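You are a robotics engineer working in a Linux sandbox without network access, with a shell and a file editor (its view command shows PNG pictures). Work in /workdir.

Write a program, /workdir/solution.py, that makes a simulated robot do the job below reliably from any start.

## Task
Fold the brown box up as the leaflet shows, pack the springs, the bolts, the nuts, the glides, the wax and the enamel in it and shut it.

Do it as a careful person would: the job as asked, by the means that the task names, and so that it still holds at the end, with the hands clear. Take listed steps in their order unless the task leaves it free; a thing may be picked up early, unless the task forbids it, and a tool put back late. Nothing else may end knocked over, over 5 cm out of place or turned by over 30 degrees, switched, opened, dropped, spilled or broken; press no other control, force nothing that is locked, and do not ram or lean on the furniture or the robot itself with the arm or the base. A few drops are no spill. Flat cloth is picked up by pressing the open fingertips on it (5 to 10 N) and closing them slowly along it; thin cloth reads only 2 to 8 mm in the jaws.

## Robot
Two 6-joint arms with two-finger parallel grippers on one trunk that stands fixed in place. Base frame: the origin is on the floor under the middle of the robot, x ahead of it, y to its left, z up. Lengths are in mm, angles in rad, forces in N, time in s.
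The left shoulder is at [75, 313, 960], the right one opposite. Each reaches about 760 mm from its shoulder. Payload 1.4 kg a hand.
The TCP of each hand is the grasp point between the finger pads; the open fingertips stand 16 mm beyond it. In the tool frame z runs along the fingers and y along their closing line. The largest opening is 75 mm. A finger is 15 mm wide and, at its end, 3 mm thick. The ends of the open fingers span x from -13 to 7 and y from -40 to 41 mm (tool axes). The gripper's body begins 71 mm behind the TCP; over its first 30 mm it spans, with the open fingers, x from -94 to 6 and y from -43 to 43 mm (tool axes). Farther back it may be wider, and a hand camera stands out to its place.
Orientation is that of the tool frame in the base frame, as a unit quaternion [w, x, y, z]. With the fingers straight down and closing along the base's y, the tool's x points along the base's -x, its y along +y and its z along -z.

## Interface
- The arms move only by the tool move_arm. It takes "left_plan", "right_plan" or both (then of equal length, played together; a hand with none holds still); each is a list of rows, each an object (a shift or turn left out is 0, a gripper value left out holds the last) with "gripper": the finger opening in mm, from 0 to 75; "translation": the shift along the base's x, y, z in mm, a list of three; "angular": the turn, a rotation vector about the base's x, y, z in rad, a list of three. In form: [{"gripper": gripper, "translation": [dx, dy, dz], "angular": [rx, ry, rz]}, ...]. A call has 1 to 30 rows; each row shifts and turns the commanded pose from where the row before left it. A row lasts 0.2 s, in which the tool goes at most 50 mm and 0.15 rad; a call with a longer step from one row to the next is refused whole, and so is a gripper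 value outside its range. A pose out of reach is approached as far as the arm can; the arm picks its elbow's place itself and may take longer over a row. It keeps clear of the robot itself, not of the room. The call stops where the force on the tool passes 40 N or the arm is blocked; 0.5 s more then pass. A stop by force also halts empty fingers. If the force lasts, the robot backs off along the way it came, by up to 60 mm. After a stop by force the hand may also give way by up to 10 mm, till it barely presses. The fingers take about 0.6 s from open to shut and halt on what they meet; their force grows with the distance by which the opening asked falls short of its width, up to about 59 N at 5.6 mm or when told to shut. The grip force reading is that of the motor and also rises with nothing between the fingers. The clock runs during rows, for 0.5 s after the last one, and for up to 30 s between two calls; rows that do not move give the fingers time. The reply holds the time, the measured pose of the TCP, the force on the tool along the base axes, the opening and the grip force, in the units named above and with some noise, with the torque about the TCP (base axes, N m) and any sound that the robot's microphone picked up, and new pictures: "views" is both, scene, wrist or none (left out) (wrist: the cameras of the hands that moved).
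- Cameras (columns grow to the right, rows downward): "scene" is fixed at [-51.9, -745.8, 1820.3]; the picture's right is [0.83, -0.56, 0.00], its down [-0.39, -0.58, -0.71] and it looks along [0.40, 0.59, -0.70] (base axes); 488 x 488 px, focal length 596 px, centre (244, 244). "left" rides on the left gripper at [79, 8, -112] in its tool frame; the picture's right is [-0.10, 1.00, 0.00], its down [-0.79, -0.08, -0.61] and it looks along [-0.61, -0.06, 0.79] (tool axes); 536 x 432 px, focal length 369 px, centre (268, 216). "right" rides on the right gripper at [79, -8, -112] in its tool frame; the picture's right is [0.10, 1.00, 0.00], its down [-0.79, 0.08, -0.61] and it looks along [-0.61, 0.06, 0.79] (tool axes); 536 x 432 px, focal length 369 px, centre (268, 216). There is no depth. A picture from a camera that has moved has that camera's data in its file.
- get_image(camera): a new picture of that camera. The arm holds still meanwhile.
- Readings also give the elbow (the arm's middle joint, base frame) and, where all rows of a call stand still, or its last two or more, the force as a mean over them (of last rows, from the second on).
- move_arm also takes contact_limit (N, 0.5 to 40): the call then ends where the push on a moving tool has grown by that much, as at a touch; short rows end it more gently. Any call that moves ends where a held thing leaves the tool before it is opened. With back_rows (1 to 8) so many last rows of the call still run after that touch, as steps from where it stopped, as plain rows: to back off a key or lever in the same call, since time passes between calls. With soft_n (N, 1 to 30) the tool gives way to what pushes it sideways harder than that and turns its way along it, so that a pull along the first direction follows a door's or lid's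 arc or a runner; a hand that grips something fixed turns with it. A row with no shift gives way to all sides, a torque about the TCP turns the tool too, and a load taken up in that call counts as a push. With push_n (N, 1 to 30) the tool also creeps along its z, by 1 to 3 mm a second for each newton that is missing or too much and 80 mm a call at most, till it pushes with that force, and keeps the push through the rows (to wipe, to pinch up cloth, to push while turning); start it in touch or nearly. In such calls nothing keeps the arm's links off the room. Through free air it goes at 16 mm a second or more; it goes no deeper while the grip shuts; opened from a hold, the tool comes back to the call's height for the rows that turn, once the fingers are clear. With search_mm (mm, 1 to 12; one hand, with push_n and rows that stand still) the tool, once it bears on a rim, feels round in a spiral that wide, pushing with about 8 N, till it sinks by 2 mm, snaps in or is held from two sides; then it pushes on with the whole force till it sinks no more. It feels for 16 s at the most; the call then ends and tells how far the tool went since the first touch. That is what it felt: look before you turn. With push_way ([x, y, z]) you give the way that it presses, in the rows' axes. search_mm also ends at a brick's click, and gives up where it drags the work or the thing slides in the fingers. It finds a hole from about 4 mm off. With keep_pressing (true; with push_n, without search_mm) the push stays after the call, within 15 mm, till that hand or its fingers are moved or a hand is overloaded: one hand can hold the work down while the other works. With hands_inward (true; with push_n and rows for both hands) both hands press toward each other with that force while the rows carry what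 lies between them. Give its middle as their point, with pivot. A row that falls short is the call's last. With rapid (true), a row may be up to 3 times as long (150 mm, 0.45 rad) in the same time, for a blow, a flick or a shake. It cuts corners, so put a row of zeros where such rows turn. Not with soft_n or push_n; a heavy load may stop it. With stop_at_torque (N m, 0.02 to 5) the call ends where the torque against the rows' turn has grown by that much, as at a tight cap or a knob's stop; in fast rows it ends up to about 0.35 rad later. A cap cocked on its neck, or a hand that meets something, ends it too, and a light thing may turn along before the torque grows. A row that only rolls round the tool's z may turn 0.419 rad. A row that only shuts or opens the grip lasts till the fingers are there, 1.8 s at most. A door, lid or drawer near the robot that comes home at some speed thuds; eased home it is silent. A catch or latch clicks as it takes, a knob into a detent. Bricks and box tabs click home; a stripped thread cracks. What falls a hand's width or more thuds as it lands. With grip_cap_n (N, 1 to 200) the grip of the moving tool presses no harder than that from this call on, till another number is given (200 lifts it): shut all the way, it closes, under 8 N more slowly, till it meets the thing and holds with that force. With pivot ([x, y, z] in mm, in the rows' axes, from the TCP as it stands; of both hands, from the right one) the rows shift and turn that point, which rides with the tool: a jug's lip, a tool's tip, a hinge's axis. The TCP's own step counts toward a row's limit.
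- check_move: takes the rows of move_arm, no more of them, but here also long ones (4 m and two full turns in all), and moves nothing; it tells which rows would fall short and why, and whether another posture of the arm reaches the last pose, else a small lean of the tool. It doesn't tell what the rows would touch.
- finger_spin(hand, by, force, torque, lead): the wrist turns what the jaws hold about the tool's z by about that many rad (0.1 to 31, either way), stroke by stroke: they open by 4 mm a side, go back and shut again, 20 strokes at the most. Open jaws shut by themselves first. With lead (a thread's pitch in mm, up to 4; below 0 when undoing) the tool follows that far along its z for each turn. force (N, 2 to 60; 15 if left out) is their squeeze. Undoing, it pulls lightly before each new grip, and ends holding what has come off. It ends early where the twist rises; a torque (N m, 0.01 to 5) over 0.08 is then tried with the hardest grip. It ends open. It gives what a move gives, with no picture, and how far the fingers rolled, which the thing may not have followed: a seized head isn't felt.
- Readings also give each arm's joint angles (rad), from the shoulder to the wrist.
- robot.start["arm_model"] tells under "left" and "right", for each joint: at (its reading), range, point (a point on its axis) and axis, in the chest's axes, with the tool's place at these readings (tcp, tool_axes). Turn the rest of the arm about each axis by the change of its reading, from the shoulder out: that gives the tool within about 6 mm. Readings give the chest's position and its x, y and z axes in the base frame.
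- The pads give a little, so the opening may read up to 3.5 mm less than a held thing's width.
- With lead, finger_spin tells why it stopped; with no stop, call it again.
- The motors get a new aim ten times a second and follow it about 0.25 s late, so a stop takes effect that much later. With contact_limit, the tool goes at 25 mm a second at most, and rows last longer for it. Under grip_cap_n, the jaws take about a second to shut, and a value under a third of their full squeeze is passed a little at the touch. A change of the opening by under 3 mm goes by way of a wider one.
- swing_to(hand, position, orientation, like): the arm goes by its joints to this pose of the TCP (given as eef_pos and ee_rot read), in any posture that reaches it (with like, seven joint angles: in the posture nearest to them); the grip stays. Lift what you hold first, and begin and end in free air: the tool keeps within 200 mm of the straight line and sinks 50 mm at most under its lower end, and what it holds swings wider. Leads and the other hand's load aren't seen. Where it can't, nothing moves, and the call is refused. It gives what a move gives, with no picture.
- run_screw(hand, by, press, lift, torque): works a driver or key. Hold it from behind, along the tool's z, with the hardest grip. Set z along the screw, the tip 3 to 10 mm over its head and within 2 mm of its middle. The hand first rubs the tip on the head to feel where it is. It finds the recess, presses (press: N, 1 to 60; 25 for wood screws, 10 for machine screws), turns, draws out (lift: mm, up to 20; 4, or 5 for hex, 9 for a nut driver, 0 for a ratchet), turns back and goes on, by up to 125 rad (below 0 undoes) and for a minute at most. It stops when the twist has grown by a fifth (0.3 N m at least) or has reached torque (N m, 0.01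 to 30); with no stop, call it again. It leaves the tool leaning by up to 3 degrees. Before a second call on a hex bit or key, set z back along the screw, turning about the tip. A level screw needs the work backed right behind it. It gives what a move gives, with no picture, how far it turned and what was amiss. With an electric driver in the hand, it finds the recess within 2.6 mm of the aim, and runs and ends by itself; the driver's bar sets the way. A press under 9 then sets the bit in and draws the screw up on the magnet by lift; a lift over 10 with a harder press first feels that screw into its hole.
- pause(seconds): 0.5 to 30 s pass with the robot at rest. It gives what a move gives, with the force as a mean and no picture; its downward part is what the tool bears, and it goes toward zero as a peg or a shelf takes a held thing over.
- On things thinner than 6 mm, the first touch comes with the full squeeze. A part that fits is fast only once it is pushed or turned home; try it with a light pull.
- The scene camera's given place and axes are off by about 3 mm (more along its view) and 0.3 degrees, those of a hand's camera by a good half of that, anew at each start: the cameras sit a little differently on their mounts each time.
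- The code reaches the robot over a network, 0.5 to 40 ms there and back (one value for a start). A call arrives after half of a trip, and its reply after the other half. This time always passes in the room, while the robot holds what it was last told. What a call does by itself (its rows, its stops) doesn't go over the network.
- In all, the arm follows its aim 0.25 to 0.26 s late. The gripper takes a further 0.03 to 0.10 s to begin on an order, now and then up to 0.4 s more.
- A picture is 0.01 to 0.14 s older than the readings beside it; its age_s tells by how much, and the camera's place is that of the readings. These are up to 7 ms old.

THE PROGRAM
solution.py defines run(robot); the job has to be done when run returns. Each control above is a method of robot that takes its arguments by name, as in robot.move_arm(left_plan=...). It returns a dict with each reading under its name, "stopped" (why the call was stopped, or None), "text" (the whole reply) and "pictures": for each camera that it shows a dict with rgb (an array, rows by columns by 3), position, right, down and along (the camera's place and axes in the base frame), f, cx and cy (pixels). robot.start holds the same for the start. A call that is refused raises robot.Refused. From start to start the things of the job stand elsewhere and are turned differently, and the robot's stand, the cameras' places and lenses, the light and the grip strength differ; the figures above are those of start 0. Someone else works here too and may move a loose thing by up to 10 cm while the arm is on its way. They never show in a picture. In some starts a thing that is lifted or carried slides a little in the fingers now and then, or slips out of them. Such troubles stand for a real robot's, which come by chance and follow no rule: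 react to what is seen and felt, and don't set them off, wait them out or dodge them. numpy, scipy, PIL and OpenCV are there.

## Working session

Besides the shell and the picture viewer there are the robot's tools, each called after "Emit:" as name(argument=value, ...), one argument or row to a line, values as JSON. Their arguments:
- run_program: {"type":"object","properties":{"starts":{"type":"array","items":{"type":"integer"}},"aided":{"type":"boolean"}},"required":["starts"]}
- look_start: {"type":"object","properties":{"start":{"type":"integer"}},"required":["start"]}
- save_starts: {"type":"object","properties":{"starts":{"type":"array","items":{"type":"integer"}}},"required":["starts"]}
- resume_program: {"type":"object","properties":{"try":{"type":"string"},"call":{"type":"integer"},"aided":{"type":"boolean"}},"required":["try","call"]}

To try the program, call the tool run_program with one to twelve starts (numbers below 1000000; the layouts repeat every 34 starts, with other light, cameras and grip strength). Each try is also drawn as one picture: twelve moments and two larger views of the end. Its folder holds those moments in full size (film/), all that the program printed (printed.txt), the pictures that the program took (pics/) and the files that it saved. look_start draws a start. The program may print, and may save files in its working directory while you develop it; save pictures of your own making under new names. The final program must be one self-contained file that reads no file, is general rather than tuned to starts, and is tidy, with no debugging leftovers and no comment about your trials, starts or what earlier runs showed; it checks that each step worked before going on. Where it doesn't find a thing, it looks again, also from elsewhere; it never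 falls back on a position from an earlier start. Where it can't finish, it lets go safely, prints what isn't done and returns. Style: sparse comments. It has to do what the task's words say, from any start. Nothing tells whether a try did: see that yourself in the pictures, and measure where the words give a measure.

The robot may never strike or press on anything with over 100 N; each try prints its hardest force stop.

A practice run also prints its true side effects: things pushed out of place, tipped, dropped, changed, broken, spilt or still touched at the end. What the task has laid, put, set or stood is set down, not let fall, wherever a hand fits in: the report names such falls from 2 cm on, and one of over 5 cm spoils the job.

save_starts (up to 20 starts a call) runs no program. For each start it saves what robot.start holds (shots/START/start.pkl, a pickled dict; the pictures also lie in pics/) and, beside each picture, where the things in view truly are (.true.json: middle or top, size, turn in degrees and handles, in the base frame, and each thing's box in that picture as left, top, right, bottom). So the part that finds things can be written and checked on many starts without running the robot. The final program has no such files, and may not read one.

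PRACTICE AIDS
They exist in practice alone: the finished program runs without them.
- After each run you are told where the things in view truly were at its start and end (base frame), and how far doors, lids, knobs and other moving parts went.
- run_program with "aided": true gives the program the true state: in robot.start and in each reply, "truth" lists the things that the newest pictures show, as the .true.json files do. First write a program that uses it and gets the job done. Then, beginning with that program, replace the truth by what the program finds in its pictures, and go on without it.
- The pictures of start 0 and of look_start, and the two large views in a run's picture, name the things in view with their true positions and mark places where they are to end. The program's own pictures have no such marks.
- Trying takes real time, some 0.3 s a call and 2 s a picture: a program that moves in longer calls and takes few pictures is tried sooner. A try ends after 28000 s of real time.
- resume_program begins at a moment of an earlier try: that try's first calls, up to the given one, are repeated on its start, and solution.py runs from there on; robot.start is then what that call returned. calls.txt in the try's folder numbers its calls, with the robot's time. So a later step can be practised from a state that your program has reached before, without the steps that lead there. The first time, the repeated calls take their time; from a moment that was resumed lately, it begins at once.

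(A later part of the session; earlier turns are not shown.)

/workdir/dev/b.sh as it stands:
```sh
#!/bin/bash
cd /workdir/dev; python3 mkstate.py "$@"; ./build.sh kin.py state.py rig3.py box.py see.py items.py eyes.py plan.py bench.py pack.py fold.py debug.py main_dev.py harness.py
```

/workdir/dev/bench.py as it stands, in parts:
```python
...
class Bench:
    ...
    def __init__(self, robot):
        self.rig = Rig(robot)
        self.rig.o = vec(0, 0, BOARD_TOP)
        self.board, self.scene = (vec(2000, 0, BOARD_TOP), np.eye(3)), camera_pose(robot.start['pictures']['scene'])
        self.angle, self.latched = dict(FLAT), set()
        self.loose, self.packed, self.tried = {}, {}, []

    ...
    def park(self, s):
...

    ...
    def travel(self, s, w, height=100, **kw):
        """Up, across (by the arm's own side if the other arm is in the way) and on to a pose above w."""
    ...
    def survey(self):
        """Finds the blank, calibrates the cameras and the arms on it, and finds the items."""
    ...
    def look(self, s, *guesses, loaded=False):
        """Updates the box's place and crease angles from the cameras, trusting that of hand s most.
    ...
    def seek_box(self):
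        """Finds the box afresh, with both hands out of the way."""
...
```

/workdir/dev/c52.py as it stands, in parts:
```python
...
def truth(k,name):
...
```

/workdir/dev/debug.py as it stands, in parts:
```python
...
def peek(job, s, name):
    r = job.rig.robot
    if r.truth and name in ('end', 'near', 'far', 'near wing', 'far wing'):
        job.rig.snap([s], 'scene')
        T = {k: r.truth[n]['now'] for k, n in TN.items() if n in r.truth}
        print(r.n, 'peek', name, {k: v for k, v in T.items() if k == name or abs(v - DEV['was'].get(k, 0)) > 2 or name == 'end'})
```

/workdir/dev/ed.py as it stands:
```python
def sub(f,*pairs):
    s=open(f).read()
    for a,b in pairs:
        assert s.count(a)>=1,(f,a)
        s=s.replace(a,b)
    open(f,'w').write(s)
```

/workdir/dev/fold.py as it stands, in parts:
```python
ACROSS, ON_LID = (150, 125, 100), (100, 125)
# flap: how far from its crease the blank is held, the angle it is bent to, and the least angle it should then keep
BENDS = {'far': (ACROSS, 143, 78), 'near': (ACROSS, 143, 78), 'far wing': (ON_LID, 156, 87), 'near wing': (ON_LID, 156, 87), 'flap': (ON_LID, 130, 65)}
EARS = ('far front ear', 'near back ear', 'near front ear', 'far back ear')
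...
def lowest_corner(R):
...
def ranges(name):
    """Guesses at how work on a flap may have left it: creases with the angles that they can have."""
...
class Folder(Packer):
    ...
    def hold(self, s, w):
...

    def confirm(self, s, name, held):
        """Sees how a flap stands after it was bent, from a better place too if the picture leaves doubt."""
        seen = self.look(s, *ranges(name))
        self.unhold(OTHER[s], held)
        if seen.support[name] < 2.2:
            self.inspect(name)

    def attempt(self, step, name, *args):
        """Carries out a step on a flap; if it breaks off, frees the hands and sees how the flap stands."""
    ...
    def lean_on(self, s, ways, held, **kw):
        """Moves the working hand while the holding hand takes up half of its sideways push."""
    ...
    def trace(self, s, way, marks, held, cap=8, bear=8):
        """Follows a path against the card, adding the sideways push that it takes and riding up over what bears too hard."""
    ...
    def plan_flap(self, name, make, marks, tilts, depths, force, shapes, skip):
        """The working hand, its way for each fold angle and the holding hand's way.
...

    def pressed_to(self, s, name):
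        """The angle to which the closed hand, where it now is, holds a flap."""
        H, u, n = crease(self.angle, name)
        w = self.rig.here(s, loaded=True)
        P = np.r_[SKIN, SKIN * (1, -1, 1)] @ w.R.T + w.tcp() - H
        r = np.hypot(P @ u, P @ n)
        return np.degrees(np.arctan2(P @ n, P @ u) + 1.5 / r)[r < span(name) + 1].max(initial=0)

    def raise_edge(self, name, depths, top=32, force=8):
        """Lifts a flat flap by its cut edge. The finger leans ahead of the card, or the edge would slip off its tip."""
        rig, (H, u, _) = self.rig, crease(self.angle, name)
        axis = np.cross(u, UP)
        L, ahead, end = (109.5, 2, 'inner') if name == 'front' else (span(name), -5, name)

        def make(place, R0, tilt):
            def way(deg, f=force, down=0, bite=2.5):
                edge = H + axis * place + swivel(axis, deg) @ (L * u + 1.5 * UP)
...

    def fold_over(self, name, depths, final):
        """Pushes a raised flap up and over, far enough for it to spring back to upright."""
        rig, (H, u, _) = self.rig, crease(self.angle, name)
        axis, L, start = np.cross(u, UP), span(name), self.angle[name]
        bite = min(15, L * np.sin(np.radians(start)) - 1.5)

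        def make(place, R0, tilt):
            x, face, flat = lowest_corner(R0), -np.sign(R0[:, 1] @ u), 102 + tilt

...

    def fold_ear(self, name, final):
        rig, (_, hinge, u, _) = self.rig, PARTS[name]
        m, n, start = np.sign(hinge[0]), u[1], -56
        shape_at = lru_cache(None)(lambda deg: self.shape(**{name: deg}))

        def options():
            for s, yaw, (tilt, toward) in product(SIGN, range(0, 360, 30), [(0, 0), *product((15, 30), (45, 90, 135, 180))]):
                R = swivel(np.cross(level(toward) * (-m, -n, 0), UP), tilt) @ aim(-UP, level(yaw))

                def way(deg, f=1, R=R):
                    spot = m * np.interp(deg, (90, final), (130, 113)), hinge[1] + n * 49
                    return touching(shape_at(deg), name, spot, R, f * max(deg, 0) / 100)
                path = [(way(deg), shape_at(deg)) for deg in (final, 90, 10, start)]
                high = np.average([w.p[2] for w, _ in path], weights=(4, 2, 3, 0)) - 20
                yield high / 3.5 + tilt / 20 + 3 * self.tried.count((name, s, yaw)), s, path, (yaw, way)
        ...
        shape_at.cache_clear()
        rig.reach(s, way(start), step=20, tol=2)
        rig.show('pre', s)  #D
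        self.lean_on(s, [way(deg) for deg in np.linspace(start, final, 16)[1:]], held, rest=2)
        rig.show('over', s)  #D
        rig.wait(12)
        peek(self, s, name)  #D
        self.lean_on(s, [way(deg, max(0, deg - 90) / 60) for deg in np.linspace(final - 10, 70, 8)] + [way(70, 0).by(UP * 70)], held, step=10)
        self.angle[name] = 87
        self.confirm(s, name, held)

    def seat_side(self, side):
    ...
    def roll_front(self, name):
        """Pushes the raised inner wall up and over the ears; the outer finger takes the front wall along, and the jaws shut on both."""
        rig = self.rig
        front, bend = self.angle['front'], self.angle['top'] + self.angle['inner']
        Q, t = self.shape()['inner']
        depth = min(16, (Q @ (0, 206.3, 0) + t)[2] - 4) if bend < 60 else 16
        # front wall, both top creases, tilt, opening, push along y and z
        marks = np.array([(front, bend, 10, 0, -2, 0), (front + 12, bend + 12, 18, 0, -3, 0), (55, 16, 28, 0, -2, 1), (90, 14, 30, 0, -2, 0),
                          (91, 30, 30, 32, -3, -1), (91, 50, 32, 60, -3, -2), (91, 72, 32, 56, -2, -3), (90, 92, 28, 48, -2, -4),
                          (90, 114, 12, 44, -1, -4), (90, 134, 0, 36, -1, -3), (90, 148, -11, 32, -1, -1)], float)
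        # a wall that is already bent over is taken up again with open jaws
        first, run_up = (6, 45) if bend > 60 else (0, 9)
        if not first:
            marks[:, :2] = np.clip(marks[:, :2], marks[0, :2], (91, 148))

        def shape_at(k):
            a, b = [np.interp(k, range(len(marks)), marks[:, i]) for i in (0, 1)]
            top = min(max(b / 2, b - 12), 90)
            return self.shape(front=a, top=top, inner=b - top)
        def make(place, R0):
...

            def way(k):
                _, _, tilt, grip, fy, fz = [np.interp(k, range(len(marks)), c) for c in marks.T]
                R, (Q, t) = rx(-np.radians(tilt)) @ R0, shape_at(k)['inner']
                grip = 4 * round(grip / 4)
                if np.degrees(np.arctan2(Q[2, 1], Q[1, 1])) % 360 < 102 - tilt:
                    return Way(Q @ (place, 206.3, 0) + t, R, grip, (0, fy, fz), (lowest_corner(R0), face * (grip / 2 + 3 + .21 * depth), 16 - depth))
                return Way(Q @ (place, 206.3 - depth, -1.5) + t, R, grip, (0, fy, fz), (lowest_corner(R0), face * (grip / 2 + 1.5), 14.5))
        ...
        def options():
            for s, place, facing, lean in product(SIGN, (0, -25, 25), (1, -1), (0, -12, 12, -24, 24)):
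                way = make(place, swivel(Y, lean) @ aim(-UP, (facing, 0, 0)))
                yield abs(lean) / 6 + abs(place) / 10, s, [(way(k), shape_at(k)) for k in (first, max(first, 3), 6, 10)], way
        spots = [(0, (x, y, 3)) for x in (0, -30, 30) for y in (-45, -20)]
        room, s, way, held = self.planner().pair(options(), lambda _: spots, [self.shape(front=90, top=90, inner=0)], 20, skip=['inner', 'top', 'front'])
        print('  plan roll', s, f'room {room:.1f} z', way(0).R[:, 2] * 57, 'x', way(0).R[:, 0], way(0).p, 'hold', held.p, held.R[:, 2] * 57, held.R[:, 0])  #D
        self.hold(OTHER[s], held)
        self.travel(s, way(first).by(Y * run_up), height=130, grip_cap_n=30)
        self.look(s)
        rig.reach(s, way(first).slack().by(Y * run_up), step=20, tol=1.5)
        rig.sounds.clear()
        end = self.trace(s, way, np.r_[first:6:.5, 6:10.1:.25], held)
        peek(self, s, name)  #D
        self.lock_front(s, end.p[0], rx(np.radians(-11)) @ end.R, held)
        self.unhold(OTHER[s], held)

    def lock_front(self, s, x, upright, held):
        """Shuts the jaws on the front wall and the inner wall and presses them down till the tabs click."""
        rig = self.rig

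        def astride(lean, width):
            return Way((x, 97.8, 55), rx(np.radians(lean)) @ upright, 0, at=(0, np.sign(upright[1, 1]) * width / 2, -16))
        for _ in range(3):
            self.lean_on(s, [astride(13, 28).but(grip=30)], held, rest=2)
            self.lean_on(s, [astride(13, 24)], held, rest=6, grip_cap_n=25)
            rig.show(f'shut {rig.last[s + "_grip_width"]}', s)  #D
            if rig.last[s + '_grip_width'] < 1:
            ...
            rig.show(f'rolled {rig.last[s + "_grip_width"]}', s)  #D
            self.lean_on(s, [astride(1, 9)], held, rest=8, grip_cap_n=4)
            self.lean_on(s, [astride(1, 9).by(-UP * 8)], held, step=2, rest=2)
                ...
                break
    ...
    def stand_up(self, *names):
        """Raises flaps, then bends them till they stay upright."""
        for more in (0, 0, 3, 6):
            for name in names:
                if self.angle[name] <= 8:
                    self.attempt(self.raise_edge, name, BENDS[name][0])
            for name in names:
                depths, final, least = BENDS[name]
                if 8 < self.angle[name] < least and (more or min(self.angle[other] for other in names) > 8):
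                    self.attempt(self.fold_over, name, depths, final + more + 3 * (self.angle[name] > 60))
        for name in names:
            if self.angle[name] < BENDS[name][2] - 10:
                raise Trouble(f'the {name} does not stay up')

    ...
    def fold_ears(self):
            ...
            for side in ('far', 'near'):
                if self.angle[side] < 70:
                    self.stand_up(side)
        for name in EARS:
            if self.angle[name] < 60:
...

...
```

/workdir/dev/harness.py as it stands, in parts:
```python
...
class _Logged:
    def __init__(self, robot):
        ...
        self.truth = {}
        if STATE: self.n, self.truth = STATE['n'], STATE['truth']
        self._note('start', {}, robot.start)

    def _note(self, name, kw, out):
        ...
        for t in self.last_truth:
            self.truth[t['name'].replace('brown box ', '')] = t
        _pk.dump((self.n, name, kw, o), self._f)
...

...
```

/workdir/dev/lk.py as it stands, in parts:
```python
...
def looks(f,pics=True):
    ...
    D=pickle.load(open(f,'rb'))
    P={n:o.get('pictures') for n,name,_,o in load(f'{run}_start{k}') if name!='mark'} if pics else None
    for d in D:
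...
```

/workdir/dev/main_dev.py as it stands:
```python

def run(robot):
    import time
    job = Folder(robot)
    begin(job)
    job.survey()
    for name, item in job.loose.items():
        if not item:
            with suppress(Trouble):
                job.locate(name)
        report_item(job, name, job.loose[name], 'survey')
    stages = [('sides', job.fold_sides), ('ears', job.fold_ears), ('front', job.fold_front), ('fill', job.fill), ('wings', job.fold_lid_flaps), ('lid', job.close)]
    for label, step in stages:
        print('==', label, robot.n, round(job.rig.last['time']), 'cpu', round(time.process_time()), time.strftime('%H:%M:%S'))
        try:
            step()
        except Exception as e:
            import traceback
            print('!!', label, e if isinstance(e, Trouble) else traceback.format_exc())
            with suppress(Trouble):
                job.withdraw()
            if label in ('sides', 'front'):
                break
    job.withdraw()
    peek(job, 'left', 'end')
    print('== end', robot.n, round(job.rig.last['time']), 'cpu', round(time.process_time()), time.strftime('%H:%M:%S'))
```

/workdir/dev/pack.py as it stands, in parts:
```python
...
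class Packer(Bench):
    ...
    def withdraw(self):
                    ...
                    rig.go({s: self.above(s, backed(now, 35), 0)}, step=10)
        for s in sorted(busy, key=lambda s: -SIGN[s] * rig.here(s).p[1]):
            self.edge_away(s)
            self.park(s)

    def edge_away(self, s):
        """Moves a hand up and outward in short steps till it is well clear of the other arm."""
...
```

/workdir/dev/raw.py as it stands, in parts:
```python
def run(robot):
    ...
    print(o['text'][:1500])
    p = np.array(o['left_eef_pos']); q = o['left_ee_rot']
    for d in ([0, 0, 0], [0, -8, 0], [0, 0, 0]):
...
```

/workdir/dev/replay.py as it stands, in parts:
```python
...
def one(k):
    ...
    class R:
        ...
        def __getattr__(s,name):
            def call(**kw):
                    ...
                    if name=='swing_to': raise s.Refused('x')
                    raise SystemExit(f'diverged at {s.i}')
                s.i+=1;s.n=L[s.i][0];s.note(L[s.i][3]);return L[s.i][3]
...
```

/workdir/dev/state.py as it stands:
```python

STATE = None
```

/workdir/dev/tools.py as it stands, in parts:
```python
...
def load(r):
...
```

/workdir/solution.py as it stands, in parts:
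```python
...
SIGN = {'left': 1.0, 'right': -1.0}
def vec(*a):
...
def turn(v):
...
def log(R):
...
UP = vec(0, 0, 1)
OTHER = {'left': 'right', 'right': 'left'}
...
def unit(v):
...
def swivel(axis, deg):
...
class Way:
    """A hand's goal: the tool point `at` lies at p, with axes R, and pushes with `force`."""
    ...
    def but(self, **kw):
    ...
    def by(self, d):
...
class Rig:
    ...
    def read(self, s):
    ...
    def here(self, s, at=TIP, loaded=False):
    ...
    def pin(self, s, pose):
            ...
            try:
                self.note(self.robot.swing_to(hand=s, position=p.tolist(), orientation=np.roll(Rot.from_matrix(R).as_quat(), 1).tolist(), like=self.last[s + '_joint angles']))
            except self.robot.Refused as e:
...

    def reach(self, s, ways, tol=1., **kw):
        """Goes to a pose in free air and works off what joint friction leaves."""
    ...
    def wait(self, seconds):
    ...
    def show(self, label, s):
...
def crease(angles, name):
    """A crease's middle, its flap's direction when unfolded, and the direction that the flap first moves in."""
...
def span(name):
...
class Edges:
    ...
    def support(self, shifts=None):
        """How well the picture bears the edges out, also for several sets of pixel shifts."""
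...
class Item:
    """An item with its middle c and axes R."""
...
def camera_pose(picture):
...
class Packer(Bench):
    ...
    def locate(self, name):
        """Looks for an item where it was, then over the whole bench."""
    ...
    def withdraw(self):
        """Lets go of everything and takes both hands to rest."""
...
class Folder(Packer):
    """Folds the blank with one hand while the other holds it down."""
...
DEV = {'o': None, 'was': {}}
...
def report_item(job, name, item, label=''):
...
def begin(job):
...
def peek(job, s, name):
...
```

View /workdir/pics/m.png

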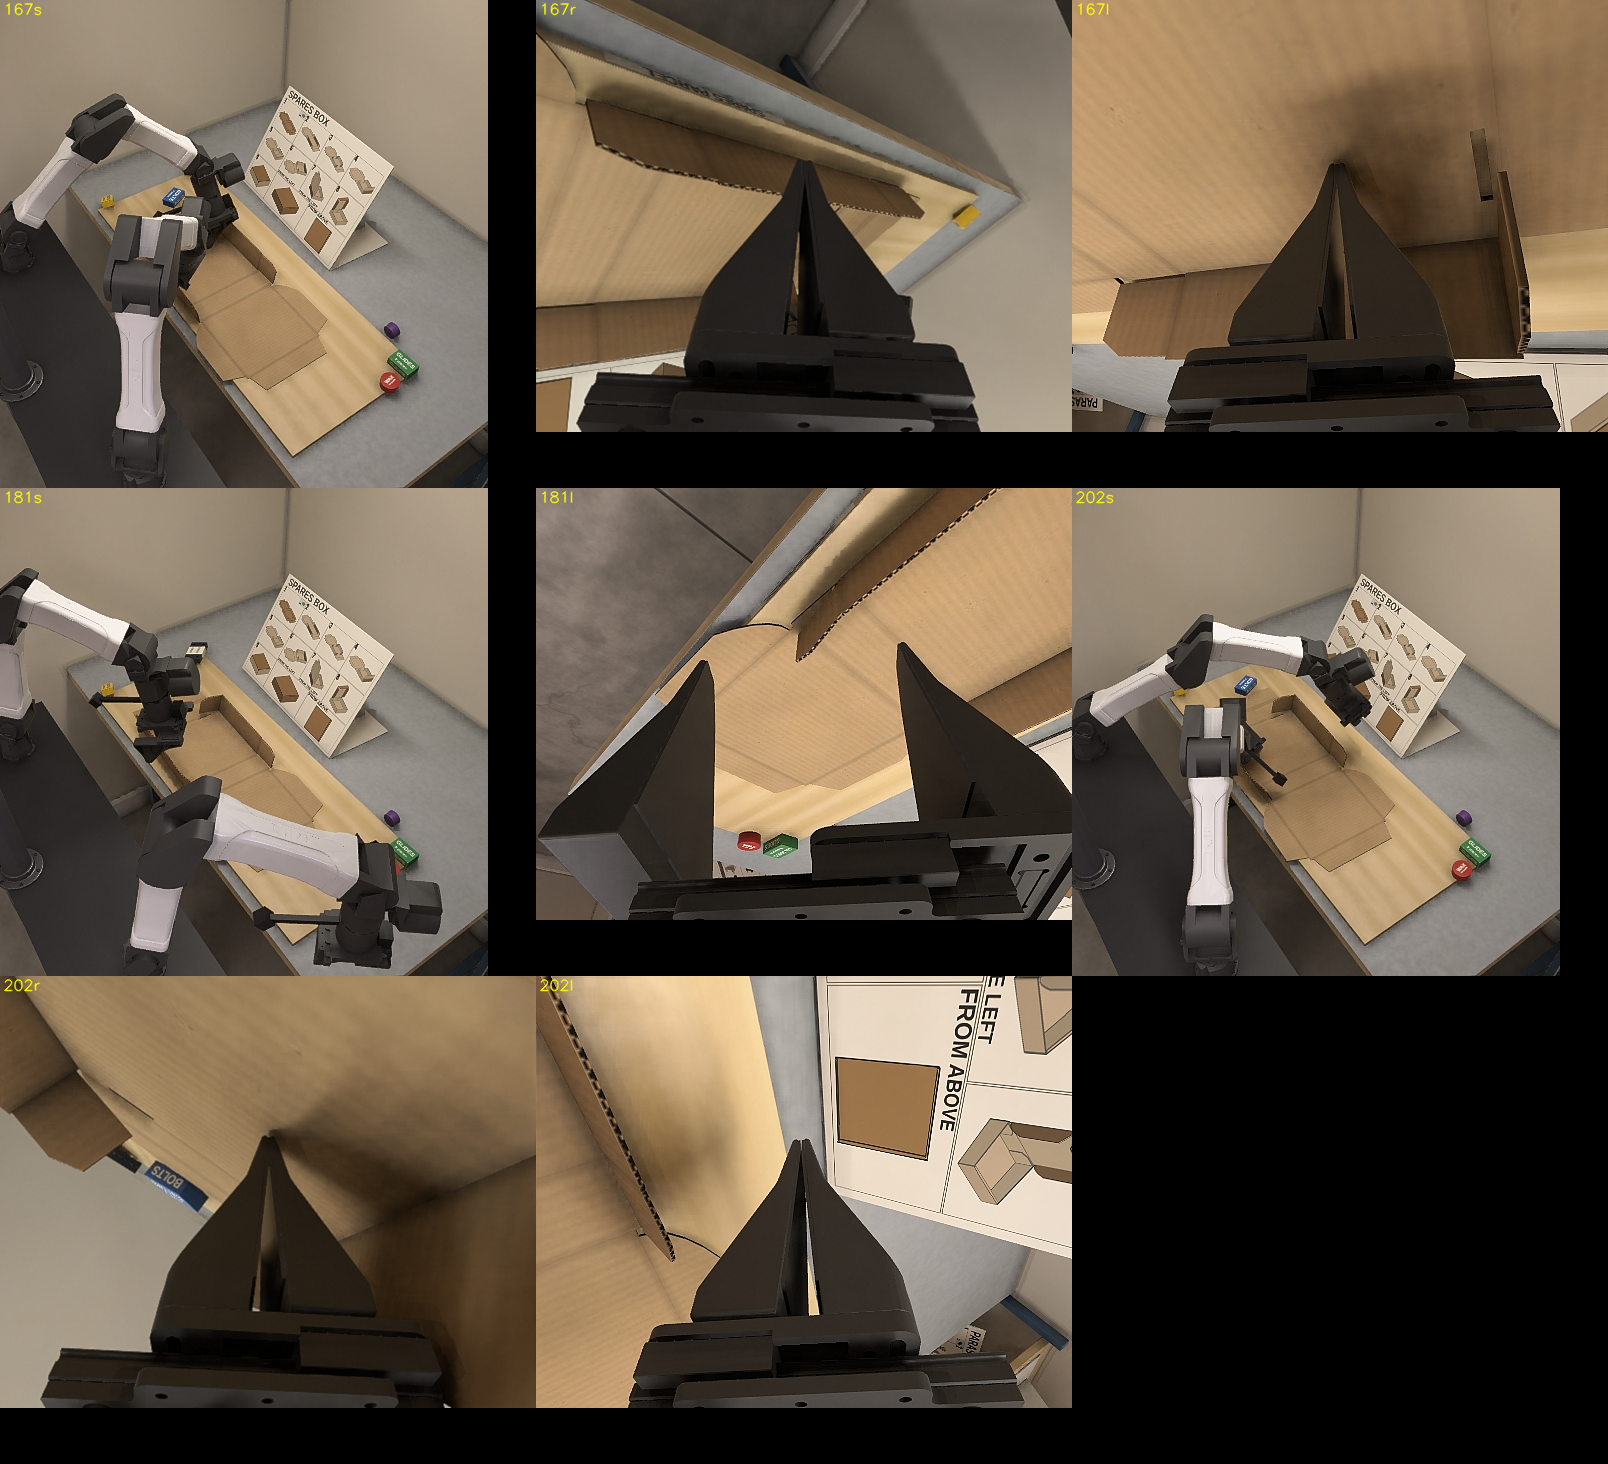

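```bash
cd /workdir/dev; for k in 11 17 8; do awk '/^== /{on=($2=="front")} on' ../runs/055_start$k/out.txt | grep -E '^[0-9]+ (3.00|4.00|5.00|6.00|7.00|8.00|9.00|10.00) ' | sed -E "s/ +/ /g; s/\[ /[/g" | cut -c1-150 | head -8; n=$(awk '/^== /{on=($2=="front")} on' ../runs/055_start$k/out.txt | grep -E '^[0-9]+ 3.00 ' | head -1 | cut -d' ' -f1); python3 t40.py 055_start$k left $n $((n+18)) | awk 'NR%2==1' | sed -E 's/.*\] (\[[^]]*\]) ([0-9.]+) .*/\1/' | tr '\n' ' '; echo; done
```

```text
253 3.00 extra [1.3 0.1 0. ] lift 0.0 l at [2. 91. 96.] err [2. 0.8 0.9] [0.3 -1.1 -0.3] push [0.5 -2.8 -1. ]
255 4.00 extra [0.6 0.4 0. ] lift 0.0 l at [3. 75.4 96.4] err [3. -2.8 4.6] [-1.5 -1. 0.1] push [-0.6 -3.8 -5. ]
257 5.00 extra [-0.2 1.3 0. ] lift 0.0 l at [3.4 62.5 90.1] err [3.4 -4.1 6.4] [-2. -1.1 0.3] push [-1.3 -2.9 -5.8]
259 6.00 extra [-1. 2.5 0. ] lift 0.0 l at [-0.2 55.5 73.9] err [-0.2 -2.3 3.1] [-1.2 -0.2 0.3] push [-1.8 0.3 -4.9]
263 7.00 extra [-0.1 2.7 0. ] lift 0.0 l at [-2.2 57. 58.2] err [-2.2 1.5 0.5] [0. -0.3 -0. ] push [-0.7 -0.4 -5.3]
267 8.00 extra [0.5 1.6 0. ] lift 0.3 l at [-2.2 58.1 45.7] err [-2.2 0.9 1.8] [-0. -0.2 0.1] push [0. -0.2 -6.6]
271 9.00 extra [1.5 1.9 0. ] lift 0.3 l at [-0.4 60.9 37.6] err [-0.4 -2.1 4.1] [-0.7 -0. 0.1] push [0.9 0.7 -8.7]
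275 10.00 extra [1.6 2.6 0. ] lift 0.0 l at [1. 67.8 32. ] err [1. -1.1 4.6] [-0.3 0.1 0.1] push [0.8 2.3 -8. ]
[-3.4  3.4 -0.1] [-0.3  3.1  3.9] [0.1 0.5 5.7] [ 1.9 -1.2  5.8] [2.8 0.5 3.7] [-2.4  2.1  7.9] [-0.2  0.2  3.5] [-1.7  1.6  7.4] [-4.7  1.   5.3] [-3.6  0.2  6.8] 
287 3.00 extra [1. 0.2 0. ] lift 0.0 l at [3.1 89.2 95.8] err [3.1 -0.4 -1.4] [0.1 -1.4 -0.1] push [0.2 -0.6 2.2]
289 4.00 extra [-0.1 0.7 0. ] lift 0.0 l at [4.4 74.1 97.1] err [4.4 -3.1 3.5] [-1.5 -0.9 0.3] push [-1.2 -2.7 -4. ]
291 5.00 extra [-0.9 1.8 0. ] lift 0.0 l at [0.4 60.6 88.9] err [0.4 -4.4 3.8] [-2.1 -0.4 0.3] push [-1.7 -0.9 -4. ]
293 6.00 extra [-1. 3. 0.] lift 0.0 l at [-1. 54.3 72.3] err [-1. -1.5 0.9] [-1. -0.1 0.2] push [-1.5 1.1 -4.1]
297 7.00 extra [-0.7 3.1 0. ] lift 0.0 l at [-0.4 55.7 55.4] err [-0.4 2.3 -2.2] [0.5 -0.1 -0.2] push [-0.7 0.6 -3.7]
301 8.00 extra [-0.5 2. 0. ] lift 0.0 l at [0. 56.5 44.6] err [0. 1.3 1.9] [0. 0.1 -0.4] push [-0.8 -0.5 -7.9]
305 9.00 extra [-0.1 1.8 0. ] lift 0.0 l at [-1.9 62.9 31.8] err [-1.9 1.5 0. ] [0.5 0.4 0.1] push [0.1 0.5 -3. ]
309 10.00 extra [0.5 1.2 0. ] lift 0.0 l at [1.1 67.1 27.1] err [1.1 -0.8 1.4] [-0. 0. 0.1] push [0.3 0.4 -3.6]
[ 3.3  1.6 -1.2] [0.5 1.1 5.2] [ 1.5 -0.8  5.4] [1.1 0.2 6.3] [ 3.7 -0.5  2.4] [-0.9 -0.5  4.8] [2.4 0.4 2.2] [1.5 0.5 5.5] [-2.3  1.4  6.6] [-3.1 -0.3  4. ] 
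257 3.00 extra [1.7 -0.6 0. ] lift 0.0 l at [6.1 87.4 97.7] err [6.1 -2.4 1.2] [-0.8 -2.1 0.1] push [0. -1.6 0. ]
259 4.00 extra [0.2 0. 0. ] lift 0.0 l at [2.7 75. 95.5] err [2.7 -2.5 2.5] [-1.7 -1.7 0.3] push [-1.7 -2.3 -2.6]
261 5.00 extra [-0.3 0.8 0. ] lift 0.0 l at [1.2 62.2 89.9] err [1.2 -3.2 5.4] [-2.4 -0.8 -0.1] push [-1.7 -2.8 -5.4]
263 6.00 extra [-0.6 1.6 0. ] lift 0.0 l at [-1.8 55. 71.6] err [-1.8 -1.5 0.4] [-1.2 -0.6 0.5] push [-1.9 1.3 -2.9]
267 7.00 extra [0.2 1.8 0. ] lift 0.0 l at [-1.5 55.5 57. ] err [-1.5 1.4 -0.6] [-0.1 -0.6 0.5] push [-0.8 0.1 -3.9]
271 8.00 extra [1.1 0.9 0. ] lift 0.0 l at [-1.5 56.9 43.4] err [-1.5 0.9 0.4] [-0.2 -0.5 0.2] push [0.4 0.1 -4.2]
275 9.00 extra [1.9 1. 0. ] lift 0.0 l at [0.5 62.2 32.4] err [0.5 0.2 0.1] [-0.3 -1. 0.4] push [0.8 0.5 -2.5]
286 10.00 extra [0.4 1.3 0. ] lift 0.0 l at [4.2 67.3 26.2] err [4.2 -0.9 -0.1] [-0.2 -0.9 0.1] push [-0.4 0.5 -1.4]
[-4.7  3.5  0.7] [-2.1  2.6  4.3] [1.  0.6 5.4] [ 2.7 -0.2  5.6] [ 0.4 -0.5  3.9] [-2.7  0.4  5. ] [-3.4  1.4  4.7] [-5.3  0.9  6.3] [-4.8  2.1  5.9] [-3.5  0.6  4.9] 
```

```bash
cd /workdir/dev; cp fold.py old/fold056.py; cp pack.py old/pack056.py; cp ../solution.py old/solution056.py; grep -n "^class \|^def \|    def " items.py pack.py | head -80; sed -n '/^class Item/,/def skin/p' items.py; sed -n '/^class Packer/,/def choose/p' pack.py; cat build.sh; sed -n 1,25p kin.py
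```

```text
items.py:9:def is_round(name):
items.py:13:def item_skin(name):
items.py:23:class Item:
items.py:26:    def __init__(self, name, c, R, sightings=()):
items.py:29:    def skin(self):
items.py:32:    def into(self, o, F):
items.py:35:    def out_of(self, o, F):
items.py:38:    def tilt(self):
items.py:41:    def toppled(self):
items.py:49:    def gaps(self, points):
items.py:57:def ground(P, board):
items.py:65:def coloured_blobs(view, name):
items.py:76:def banded_blobs(view):
items.py:86:        def at(plane, xs, ys):
items.py:103:def outlines(view, name, board, z):
items.py:118:def at_rest(name, p, R0, floor):
items.py:131:def fit_item(name, sightings, board, box, height):
items.py:148:    def pose(p, R0, floor):
items.py:152:    def misses(p, R0, floor):
items.py:172:def find_item(name, views, board, box, known=None):
pack.py:12:def fingers(grip):
pack.py:17:def fits_in(item):
pack.py:23:class Tray:
pack.py:26:    def __init__(self, rig, item, others, room=ROOM, margin=3):
pack.py:39:    def paint(self, plane, item, value, margin):
pack.py:44:    def under(self, plane, spots, points):
pack.py:48:    def place(self, s, held, width):
pack.py:55:    def search(self, s, held, width):
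pack.py:66:    def at_turn(self, s, held, width, R, price):
pack.py:90:def in_hand(item, w, axis):
pack.py:98:def grasps(item, height_under):
pack.py:122:def backed(w, mm):
pack.py:126:class Packer(Bench):
pack.py:129:    def height_under(self, P):
pack.py:132:    def raised(self, w, mm):
pack.py:138:    def standing(self):
pack.py:141:    def choose(self, name, tray, keep=None):
pack.py:161:    def screens(self):
pack.py:166:    def spot(self, name, view):
pack.py:173:    def glance(self, name, s):
pack.py:177:    def peer(self, name, place, roll=0, tilt=0):
pack.py:184:    def locate(self, name):
pack.py:200:    def lower(self, s, w, height):
pack.py:212:    def nudge(self, name):
pack.py:221:        def options():
pack.py:233:                        def way(mm, R=R, d=d):
pack.py:257:    def pick(self, name, tray):
pack.py:292:    def let_go(self, s, grip):
pack.py:302:    def set_down(self):
pack.py:310:    def withdraw(self):
pack.py:327:    def edge_away(self, s):
pack.py:337:    def put(self, name, s, held, width, tray):
pack.py:361:    def carry(self, name, room, done):
pack.py:381:    def pack(self, name):
pack.py:382:        def done(item, tray):
pack.py:388:    def pack_all(self):
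class Item:
    """An item with its middle c and axes R."""

    def __init__(self, name, c, R, sightings=()):
        self.name, self.c, self.R, self.half, self.sightings = name, c, R, vec(*ITEMS[name]) / 2, list(sightings)

    def skin(self):
class Packer(Bench):
    carrier = None

    def height_under(self, P):
        return np.where(within(PARTS['near wing'][3], P) | within(PARTS['lid'][3], P), 3, ground(P @ self.rig.F.T + self.rig.o, self.board) - self.rig.o[2])

    def raised(self, w, mm):
        """The way moved up, square to its closing line. From under the stand's edge a hand comes out along its fingers."""
        if (self.rig.F @ w.p + self.rig.o)[0] < 215 and w.R[0, 2] < 0:
            return backed(w, -mm / w.R[2, 2])
        return w.by(unit(UP - w.R[:, 1] * w.R[2, 1]) * mm)

    def standing(self):
        return {name: frame for name, frame in self.shape().items() if name.split()[0] in ('near', 'far', 'front', 'top', 'inner') and 'wing' not in name}

    def choose(self, name, tray, keep=None):
#!/bin/bash
cd /workdir/dev; cat "$@" > ../solution.py; python3 -m py_compile ../solution.py
import re
from contextlib import suppress
from copy import copy
from functools import lru_cache
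from itertools import product

import numpy as np
import cv2
from scipy.ndimage import gaussian_filter1d as smooth
from scipy.optimize import least_squares
from scipy.spatial.distance import cdist
from scipy.spatial.transform import Rotation as Rot

DOWN = np.diag([-1.0, 1.0, -1.0])
LIMITS = np.array([[-2.58, 3.02], [-1.535, 2.059], [0.035, 3.054], [-1.535, 1.535], [0.035, 3.106], [-2.059, 2.059]])
UPPER, FORE, FORE_BEND, WRIST = 264.0, 252.3, 0.2403, 74.0
TCP_OFF = np.array([44.0, 0.0, 166.4])
SIGN = {'left': 1.0, 'right': -1.0}


def vec(*a):
    return np.array(a, float)


def turn(v):
```

```bash
cd /workdir/dev; mkdir -p res; cat > mkres.py <<'E'
"""mkres.py RUN METHOD NTH K...: replays a run up to the NTH entry of a method and saves the job's state."""
import sys,io,contextlib,pickle
from tools import load
class Reached(BaseException): pass
def one(k):
    run,method,nth=sys.argv[1],sys.argv[2],int(sys.argv[3])
    G={};exec(open(f'/workdir/runs/{run}_start{k}/solution.py').read(),G)
    L=[e for e in load(f'{run}_start{k}') if e[1]!='mark']
    class R:
        class Refused(Exception): pass
        def __init__(s): s.start=L[0][3];s.i=0;s.n=0;s.truth={};s.note(s.start)
        def note(s,o):
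            for t in o.get('truth',[]) or []: s.truth[t['name'].replace('brown box ','')]=t
        def __getattr__(s,name):
            def call(**kw):
                if L[s.i+1][1]!=name:
                    if name=='swing_to': raise s.Refused('x')
                    raise SystemExit(f'diverged at {s.i}')
                s.i+=1;s.n=L[s.i][0];s.note(L[s.i][3]);return L[s.i][3]
            return call
    r=R();old=getattr(G['Folder'],method);count=[0]
    def hook(job,*a,**kw):
        count[0]+=1
        if count[0]==nth:
            g=job.rig
            it=lambda d:{n:i and (i.c,i.R) for n,i in d.items()}
            st=dict(rig={a:getattr(g,a) for a in ('cal','o','F','cmd','aim','drag','wall','sounds')},job={a:getattr(job,a) for a in ('board','scene','angle','latched','tried')},
                    loose=it(job.loose),packed=it(job.packed),dev=G['DEV'],n=r.n,truth=r.truth,key=(g.last['time'],*g.last['left_eef_pos'],*g.last['right_eef_pos']))
            pickle.dump(st,open(f'res/{run}_{k}_{method}{nth}.pkl','wb'))
            raise Reached
        return old(job,*a,**kw)
    setattr(G['Folder'],method,hook)
    msg='never'
    with contextlib.redirect_stdout(io.StringIO()):
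        try: G['_run'](r)
        except Reached: msg='reached'
        except (SystemExit,Exception) as e: msg=repr(e)[:80]
    print(f'{run}_start{k}',msg,'call',r.n,flush=True)
from multiprocessing import Pool
Pool(2,maxtasksperchild=1).map(one,sys.argv[4:],1)
E
cat > mkstate.py <<'E'
"""mkstate.py FIRST LAST [state files]: which stages to run, and the saved states to begin from."""
import base64,pickle,sys
a=sys.argv[1:] or ['sides','lid']
S=[pickle.load(open(f,'rb')) for f in a[2:]]
open('state.py','w').write(f'\nimport pickle, base64\nFIRST, LAST = {a[0]!r}, {a[1]!r}\nSTATES = pickle.loads(base64.b64decode({base64.b64encode(pickle.dumps(S))!r}))\n')
E
python3 - <<'E'
from ed import sub
sub('harness.py',("        if STATE: self.n, self.truth = STATE['n'], STATE['truth']\n",""))
open('main_dev.py','w').write('''

def run(robot):
    import time
    job = Folder(robot)
    if STATES:
        key = vec(robot.start['time'], *robot.start['left_eef_pos'], *robot.start['right_eef_pos'])
        st = min(STATES, key=lambda st: np.linalg.norm(key - st['key']))
        print('resumed', key - st['key'])
        job.rig.__dict__.update(st['rig']), job.__dict__.update(st['job']), DEV.update(st['dev'])
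        job.loose, job.packed = [{n: i and Item(n, *i) for n, i in st[k].items()} for k in ('loose', 'packed')]
        robot.n, robot.truth = st['n'], {**st['truth'], **robot.truth}
        job.seek_box()
    else:
        begin(job)
        job.survey()
        for name, item in job.loose.items():
            if not item:
                with suppress(Trouble):
                    job.locate(name)
            report_item(job, name, job.loose[name], 'survey')
    stages = [('sides', job.fold_sides), ('ears', job.fold_ears), ('front', job.fold_front), ('fill', job.fill), ('wings', job.fold_lid_flaps), ('lid', job.close)]
    labels = [label for label, _ in stages]
    for label, step in stages[labels.index(FIRST):labels.index(LAST) + 1]:
        print('==', label, robot.n, round(job.rig.last['time']), 'cpu', round(time.process_time()), time.strftime('%H:%M:%S'))
        try:
            step()
        except Exception as e:
            import traceback
            print('!!', label, e if isinstance(e, Trouble) else traceback.format_exc())
            with suppress(Trouble):
                job.withdraw()
            if label in ('sides', 'front'):
                break
    job.withdraw()
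    peek(job, 'left', 'end')
    print('== end', robot.n, round(job.rig.last['time']), 'cpu', round(time.process_time()), time.strftime('%H:%M:%S'))
''')
E
sed -i "s/self.board, self.scene = (vec(2000, 0, BOARD_TOP), np.eye(3)), camera_pose(robot.start\['pictures'\]\['scene'\])/self.board, self.scene = (vec(2000, 0, BOARD_TOP), np.eye(3)), None/" bench.py
grep -n "self.scene" *.py | grep -v "^old\|^t[0-9]\|^d[0-9]"
export OMP_NUM_THREADS=1 OPENBLAS_NUM_THREADS=1; time python3 mkres.py 056 roll_front 1 12 4
```

```text
bench.py:14:        self.board, self.scene = (vec(2000, 0, BOARD_TOP), np.eye(3)), None
bench.py:79:        return View(self.rig.last['pictures']['scene'], *self.scene, (1, .05), [self.rig.balls(s) for s in SIGN], screens)
bench.py:101:            views = [self.scene_view()]
bench.py:113:        self.scene = views[0].c, views[0].R
bench.py:135:        views = [Shot(rig, hand, loaded or hand != s).view(rig.cal[hand], (.4, .12) if hand == s else (1.5, .4)) for hand in hands] + [self.scene_view()]
bench.py:160:        rig.o, rig.F = find_box(self.scene_view(), rig.o, rig.F, self.angle)
fold.py:513:        views = Shot(rig, 'left').view(rig.cal['left']), self.scene_view()
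pack.py:192:        if self.spot(name, self.scene_view(self.screens())):
056_start12 reached call 271
056_start4 reached call 270
real	2m44.852s
user	4m57.028s
sys	0m6.806s
```

```bash
cd /workdir/dev; python3 - <<'E'
from ed import sub
sub('bench.py',("""        rig = self.rig
        for tries in range(5):
""","""        rig = self.rig
        self.scene = camera_pose(rig.last['pictures']['scene'])
        for tries in range(5):
"""))
sub('pack.py',("""        for s in sorted(busy, key=lambda s: -SIGN[s] * rig.here(s).p[1]):
            self.edge_away(s)
            self.park(s)
""","""        for s in sorted(busy, key=lambda s: -SIGN[s] * rig.here(s).p[1]) * 3:
            with suppress(Trouble):
                self.edge_away(s)
                self.park(s)
"""))
s=open('fold.py').read()
a,b=s.index("    def pressed_to("),s.index("    def raise_edge(")
s=s[:a]+s[b:]
a,b=s.index("    def fold_over("),s.index("    def fold_ear(")
s=s[:a]+'''    def fold_over(self, name, depths, final, least):
        """Pushes a raised flap up and over, far enough for it to spring back to upright."""
        (H, u, _), first = crease(self.angle, name), self.angle[name]
        axis, L = np.cross(u, UP), span(name)
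        bite = min(15, L * np.sin(np.radians(first)) - 1.5)

        def make(place, R0, tilt):
            x, face, flat = lowest_corner(R0), -np.sign(R0[:, 1] @ u), 102 + tilt

            def way(deg, f=1):
                Q, R = swivel(axis, deg), swivel(axis, tilt) @ R0
                force = f * np.interp(deg, (45, 70, 100, 150), (5.5 + tilt / 6, 5, 4, 3.5)) * (Q @ UP if deg > 90 else -u)
                if deg > flat:
                    return Way(H + axis * place + Q @ ((L - np.interp(deg - flat, (5, 30), (bite, 15))) * u - 1.5 * UP), R, 0, force, (x, face * 3, 16))
                return Way(H + axis * place + Q @ (L * u - 1.5 * UP), R, 0, force, (x, face * (3 + .21 * bite), 16 - bite))
            return way
        s, way, held = self.plan_flap(name, make, (first, 90, final), {0: 0, 8: 2.5, 16: 5.5, 24: 9}, depths, 18, (1, 2), [name])
        self.hold(OTHER[s], held)
        self.travel(s, way(first).by(u * 9), grip_cap_n=10)
        self.look(s)
        goal = final
        for _ in range(3):
            reached = self.bend(s, name, way, goal, held)
            seen = self.look(s, *ranges(name))
            if not 50 < self.angle[name] < least or seen.support[name] < 1.5:
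                break
            goal = min(reached + min(final - self.angle[name] / .6, 14), final + 16)
        self.confirm(s, name, held, seen)

    def bend(self, s, name, way, final, held):
        """Drives a flap to an angle and dwells there, pushing harder while it lags. Gives the angle reached."""
        rig, (H, u, _) = self.rig, crease(self.angle, name)
        deg = now = reached = self.angle[name]
        outside = way(deg, 0).by(u * 9 + UP)
        rig.reach(s, [outside.by(UP * 40), outside], step=20, tol=1.5)
        self.lean_on(s, [way(deg, 0), way(deg)], held, rest=1)
        extra, dwell = 0, [8, 4, 2, 1]
        for _ in range(22):
            was, deg = deg, np.clip(now + 13, deg, min(final, deg + (14 if deg < 115 else 10)))
            ways = [way(k) for k in ((was + deg) / 2, deg)]
            self.lean_on(s, [w.but(force=w.force + unit(w.force) * extra) for w in ways], held, step=4, rest=1 + (deg > 115))
            w = ways[-1]
            if deg == final and (w.p - rig.here(s, w.at, True).p) @ unit(w.force) < 2:
                rig.wait(dwell.pop())
            tip = rig.here(s, w.at, True).p
            lag = (w.p - tip) @ unit(w.force)
            now = deg - np.degrees(lag / np.hypot((tip - H) @ u, tip[2] - H[2])) if deg > 90 else deg
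            reached = max(reached, now)
            rig.show(f'{deg:.0f} now {now:.0f} extra {extra:.1f}', s)  #D
            if not dwell or lag < -24:
                break
            extra = np.clip(extra + lag * np.interp(deg, (110, 150), (.2, .55)), -2.5 * (deg > 125), 8)
        peek(self, s, name)  #D
        clear = way(90, 0).by(u * 14)
        if lag < -24:
            self.lean_on(s, [rig.here(s).by(UP * 70), clear.by(UP * 55)], held, step=10)
        else:
            self.lean_on(s, [way(k, (k - 90) / 90) for k in np.linspace(deg - 8, 90, 5)] + [clear, clear.by(UP * 55)], held, step=10)
        self.angle[name] = max(.6 * reached, self.angle[name])
        return reached

'''+s[b:]
open('fold.py','w').write(s)
sub('fold.py',
("BENDS = {'far': (ACROSS, 143, 78), 'near': (ACROSS, 143, 78),","BENDS = {'far': (ACROSS, 150, 86), 'near': (ACROSS, 150, 86),"),
('''    def confirm(self, s, name, held):
        """Sees how a flap stands after it was bent, from a better place too if the picture leaves doubt."""
        seen = self.look(s, *ranges(name))
''','''    def confirm(self, s, name, held, seen):
        """Ends the work on a flap, and sees it from a better place if the last picture leaves doubt."""
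'''),
("""        self.angle[name] = 87
        self.confirm(s, name, held)
""","""        self.angle[name] = 87
        self.confirm(s, name, held, self.look(s, *ranges(name)))
"""),
("""                    spot = m * np.interp(deg, (90, final), (130, 113)), hinge[1] + n * 49
""","""                    # the ear's corner must not come into the gap between the fingers
                    lean = max(0, shape_at(deg)[name][0] @ u @ R[:, 2] / R[2, 2])
                    spot = m * np.interp(deg, (90, final), (130, 113)), hinge[1] + n * (49 - 22 * lean)
"""),
("""for deg in (final, 90, 10, start)]
                high = np.average([w.p[2] for w, _ in path], weights=(4, 2, 3, 0)) - 20""","""for deg in (final, 115, 90, 10, start)]
                high = np.average([w.p[2] for w, _ in path], weights=(4, 0, 2, 3, 0)) - 20"""),
("""        for more in (0, 0, 3, 6):
            for name in names:
                if self.angle[name] <= 8:""","""        for again in range(4):
            for name in names:
                if self.angle[name] <= 8:"""),
("""                depths, final, least = BENDS[name]
                if 8 < self.angle[name] < least and (more or min(self.angle[other] for other in names) > 8):
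                    self.attempt(self.fold_over, name, depths, final + more + 3 * (self.angle[name] > 60))
        for name in names:
            if self.angle[name] < BENDS[name][2] - 10:""","""                if 8 < self.angle[name] < BENDS[name][2] - 3 and (again > 1 or min(self.angle[other] for other in names) > 8):
                    self.attempt(self.fold_over, name, *BENDS[name])
        for name in names:
            if self.angle[name] < BENDS[name][2] - 14:"""),
("""                if self.angle[side] < 70:
                    self.stand_up(side)
""","""                if self.angle[side] < 72 and max(self.angle[f'{side} {end} ear'] for end in ('front', 'back')) > 60:
                    self.attempt(self.seat_side, side)
                elif self.angle[side] < 72:
                    self.stand_up(side)
"""),
("""        depth = min(16, (Q @ (0, 206.3, 0) + t)[2] - 4) if bend < 60 else 16
        # front wall, both top creases, tilt, opening, push along y and z
        marks = np.array([(front, bend, 10, 0, -2, 0), (front + 12, bend + 12, 18, 0, -3, 0), (55, 16, 28, 0, -2, 1), (90, 14, 30, 0, -2, 0),
                          (91, 30, 30, 32, -3, -1), (91, 50, 32, 60, -3, -2), (91, 72, 32, 56, -2, -3), (90, 92, 28, 48, -2, -4),
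                          (90, 114, 12, 44, -1, -4), (90, 134, 0, 36, -1, -3), (90, 148, -11, 32, -1, -1)], float)
""","""        bite = min(16, (Q @ (0, 206.3, 0) + t)[2] - 4) if bend < 60 else 16
        # front wall, both top creases, tilt, opening, the fingertip's distance from the edge, push along y and z
        marks = np.array([(front, bend, 10, 0, bite, -2, 0), (front + 12, bend + 12, 18, 0, bite, -3, 0), (55, 16, 28, 0, bite, -2, 1),
                          (90, 14, 30, 0, bite, -2, 0), (91, 30, 30, 32, 16, -3, -1), (91, 50, 32, 60, 16, -3, -2), (91, 72, 32, 56, 16, -2, -3),
                          (90, 92, 28, 48, 16, -2, -4), (90, 114, 12, 44, 16, -1, -4), (90, 134, 0, 36, 16, -1, -3), (90, 148, -11, 32, 16, -1, -1),
                          (90, 92, 42, 24, 40, -2, -5)], float)
"""),
("""            def way(k):
                _, _, tilt, grip, fy, fz =""","""            def way(k):
                _, _, tilt, grip, depth, fy, fz ="""),
("for k in (first, max(first, 3), 6, 10)], way","for k in (first, max(first, 3), 6, 10, 11)], way"),
("""        end = self.trace(s, way, np.r_[first:6:.5, 6:10.1:.25], held)
        peek(self, s, name)  #D
""","""        self.trace(s, way, np.r_[first:6:.5, 6:7.1:.25], held)
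        peek(self, s, name)  #D
        self.flatten_top(s, way(7), way(11), 27 if first else 16, held)
        end = self.trace(s, way, np.r_[7:10.1:.25], held)
        peek(self, s, name)  #D
"""),
("""    def lock_front(self, s, x, upright, held):""","""    def flatten_top(self, s, wide, narrow, force, held):
        \"\"\"Presses close to the wall top, so that its own crease takes the bend and the ears go down under it.\"\"\"
        rig = self.rig
        ways = [Way(wide.p + (narrow.p - wide.p) * k, turn(log(narrow.R @ wide.R.T) * k) @ wide.R, wide.grip + (narrow.grip - wide.grip) * k,
                    narrow.force, wide.at + (narrow.at - wide.at) * k) for k in np.linspace(0, 1, 7)]
        self.lean_on(s, ways[1:], held, rest=2)
        rig.show('narrow', s), peek(self, s, 'front')  #D
        self.lean_on(s, [narrow.by(-UP * 5).but(force=(0, -2, -force))], held, step=3, rest=2)
        rig.wait(8)
        rig.show('flat', s), peek(self, s, 'front')  #D
        self.lean_on(s, [w.by(UP * 5).but(force=(0, -2, 0)) for w in ways[::-1]], held, rest=1)
        rig.show('wide', s), peek(self, s, 'front')  #D

    def lock_front(self, s, x, upright, held):"""),
("""        for _ in range(3):
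            self.lean_on(s, [astride(13, 28)""","""        for squeeze in (4, 10, 15):
            self.lean_on(s, [astride(13, 28)"""),
("held, rest=8, grip_cap_n=4)","held, rest=8, grip_cap_n=squeeze)"),
)
sub('debug.py',("name in ('end', 'near', 'far', 'near wing', 'far wing')","name in PEEK"),
("DEV = {","PEEK = ('end', 'near', 'far', 'near wing', 'far wing', 'front')\nDEV = {"),
("if k == name or abs(","if k == name or (name == 'front' and ('front' in k or k in ('near', 'far', 'top', 'inner'))) or abs("))
E
./b.sh front front res/056_12_roll_front1.pkl res/056_4_roll_front1.pkl; ls -la ../solution.py
```

```text
-rw-r--r-- 1 agent agent 149302 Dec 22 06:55 ../solution.py
```

Emit:
resume_program(
  try="056_start12",
  call=271,
  aided=true,
)

```text
start 12: the program ran to its end; ended at 1701 s after 381 calls; force stops 2, the hardest at 40 N; side effects: none; picture: runs/057_start12/film.png
truly, at the start (base frame, mm): brown box middle [503.0, 51.0, 752.0], turned -180.0 degrees; springs middle [451.0, 367.0, 759.0], turned 10.0 degrees; brown box inside top [503.0, 49.0, 754.0], turned -180.0 degrees; bolts middle [613.0, 410.0, 758.0], turned 166.0 degrees; nuts middle [352.0, 413.0, 757.0], turned -15.0 degrees; glides middle [401.0, -392.0, 761.0], turned 67.0 degrees; wax middle [515.0, -474.0, 756.0], turned 64.0 degrees; enamel middle [410.0, -473.0, 756.0], turned -135.0 degrees; brown box right front ear middle [374.0, 173.0, 752.0], turned to -0.0 degrees (shut 90.0, open 0.0); brown box right side middle [375.0, 50.0, 752.0], turned to 0.0 degrees (shut 90.0, open 0.0); brown box front wall middle [502.0, 174.0, 752.0], turned to -0.0 degrees (shut 90.0, open 0.0); brown box wall top middle [502.0, 204.0, 752.0], turned to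 0.0 degrees (shut 90.0, open 0.0); brown box inner wall middle [502.0, 234.0, 752.0], turned to 0.0 degrees (shut 90.0, open 0.0); brown box right back ear middle [375.0, -72.0, 752.0], turned to 0.0 degrees (shut 90.0, open 0.0); brown box lid flap middle [505.0, -304.0, 752.0], turned to 0.0 degrees (shut 90.0, open 0.0); brown box right lid wing middle [386.0, -194.0, 752.0], turned to 0.0 degrees (shut 90.0, open 0.0)
truly, at the end (base frame, mm): brown box middle [461.0, 99.0, 752.0], turned -171.0 degrees; springs middle [452.0, 368.0, 759.0], turned 10.0 degrees; brown box inside top [462.0, 97.0, 754.0], turned -171.0 degrees; bolts middle [614.0, 416.0, 757.0], turned 172.0 degrees; nuts middle [353.0, 417.0, 755.0], turned -6.0 degrees; glides middle [402.0, -391.0, 761.0], turned 67.0 degrees; wax middle [515.0, -476.0, 755.0], turned 62.0 degrees; enamel middle [411.0, -475.0, 755.0], turned -136.0 degrees; brown box inner wall middle [440.0, 242.0, 817.0], turned to 39.6 degrees (shut 90.0, open 0.0); brown box wall top middle [441.0, 237.0, 788.0], turned to 5.1 degrees (shut 90.0, open 0.0); brown box right front ear middle [372.0, 179.0, 783.0], turned to 90.2 degrees (shut 90.0, open 0.0); brown box front wall middle [444.0, 215.0, 769.0], turned to 39.1 degrees (shut 90.0, open 0.0); brown box left front ear middle [525.0, 207.0, 785.0], turned to 81.4 degrees (shut 90.0, open 0.0); brown box lid flap middle [514.0, -252.0, 752.0], turned to 0.0 degrees (shut 90.0, open 0.0); brown box right lid wing middle [381.0, -161.0, 753.0], turned to 0.0 degrees (shut 90.0, open 0.0); brown box right side middle [357.0, 83.0, 779.0], turned to 81.8 degrees (shut 90.0, open 0.0)
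truly, parts that move: brown box right front ear turns from 90 (shut) to 0 (open) degrees: -0 at the start, -8.6 to 151.7 on the way, 90.2 at the end; brown box right side turns from 90 (shut) to 0 (open) degrees: 0 at the start, 0 to 138.8 on the way, 81.8 at the end; brown box front wall turns from 90 (shut) to 0 (open) degrees: -0 at the start, -0 to 91.8 on the way, 39.1 at the end; brown box wall top turns from 90 (shut) to 0 (open) degrees: 0 at the start, -5.6 to 60.2 on the way, 5.1 at the end; brown box inner wall turns from 90 (shut) to 0 (open) degrees: 0 at the start, -1.6 to 121.3 on the way, 39.6 at the end; brown box right back ear turns from 90 (shut) to 0 (open) degrees: 0 at the start, -8.6 to 147.2 on the way, 86.9 at the end; brown box lid flap turns from 90 (shut) to 0 (open) degrees: 0 at the start, 0 to 0 on the way, 0 at the end; brown box right lid wing turns from 90 (shut) to 0 (open) degrees: 0 at the start, 0 to 0 on the way, 0 at the end
!! front the front wall does not lock
```

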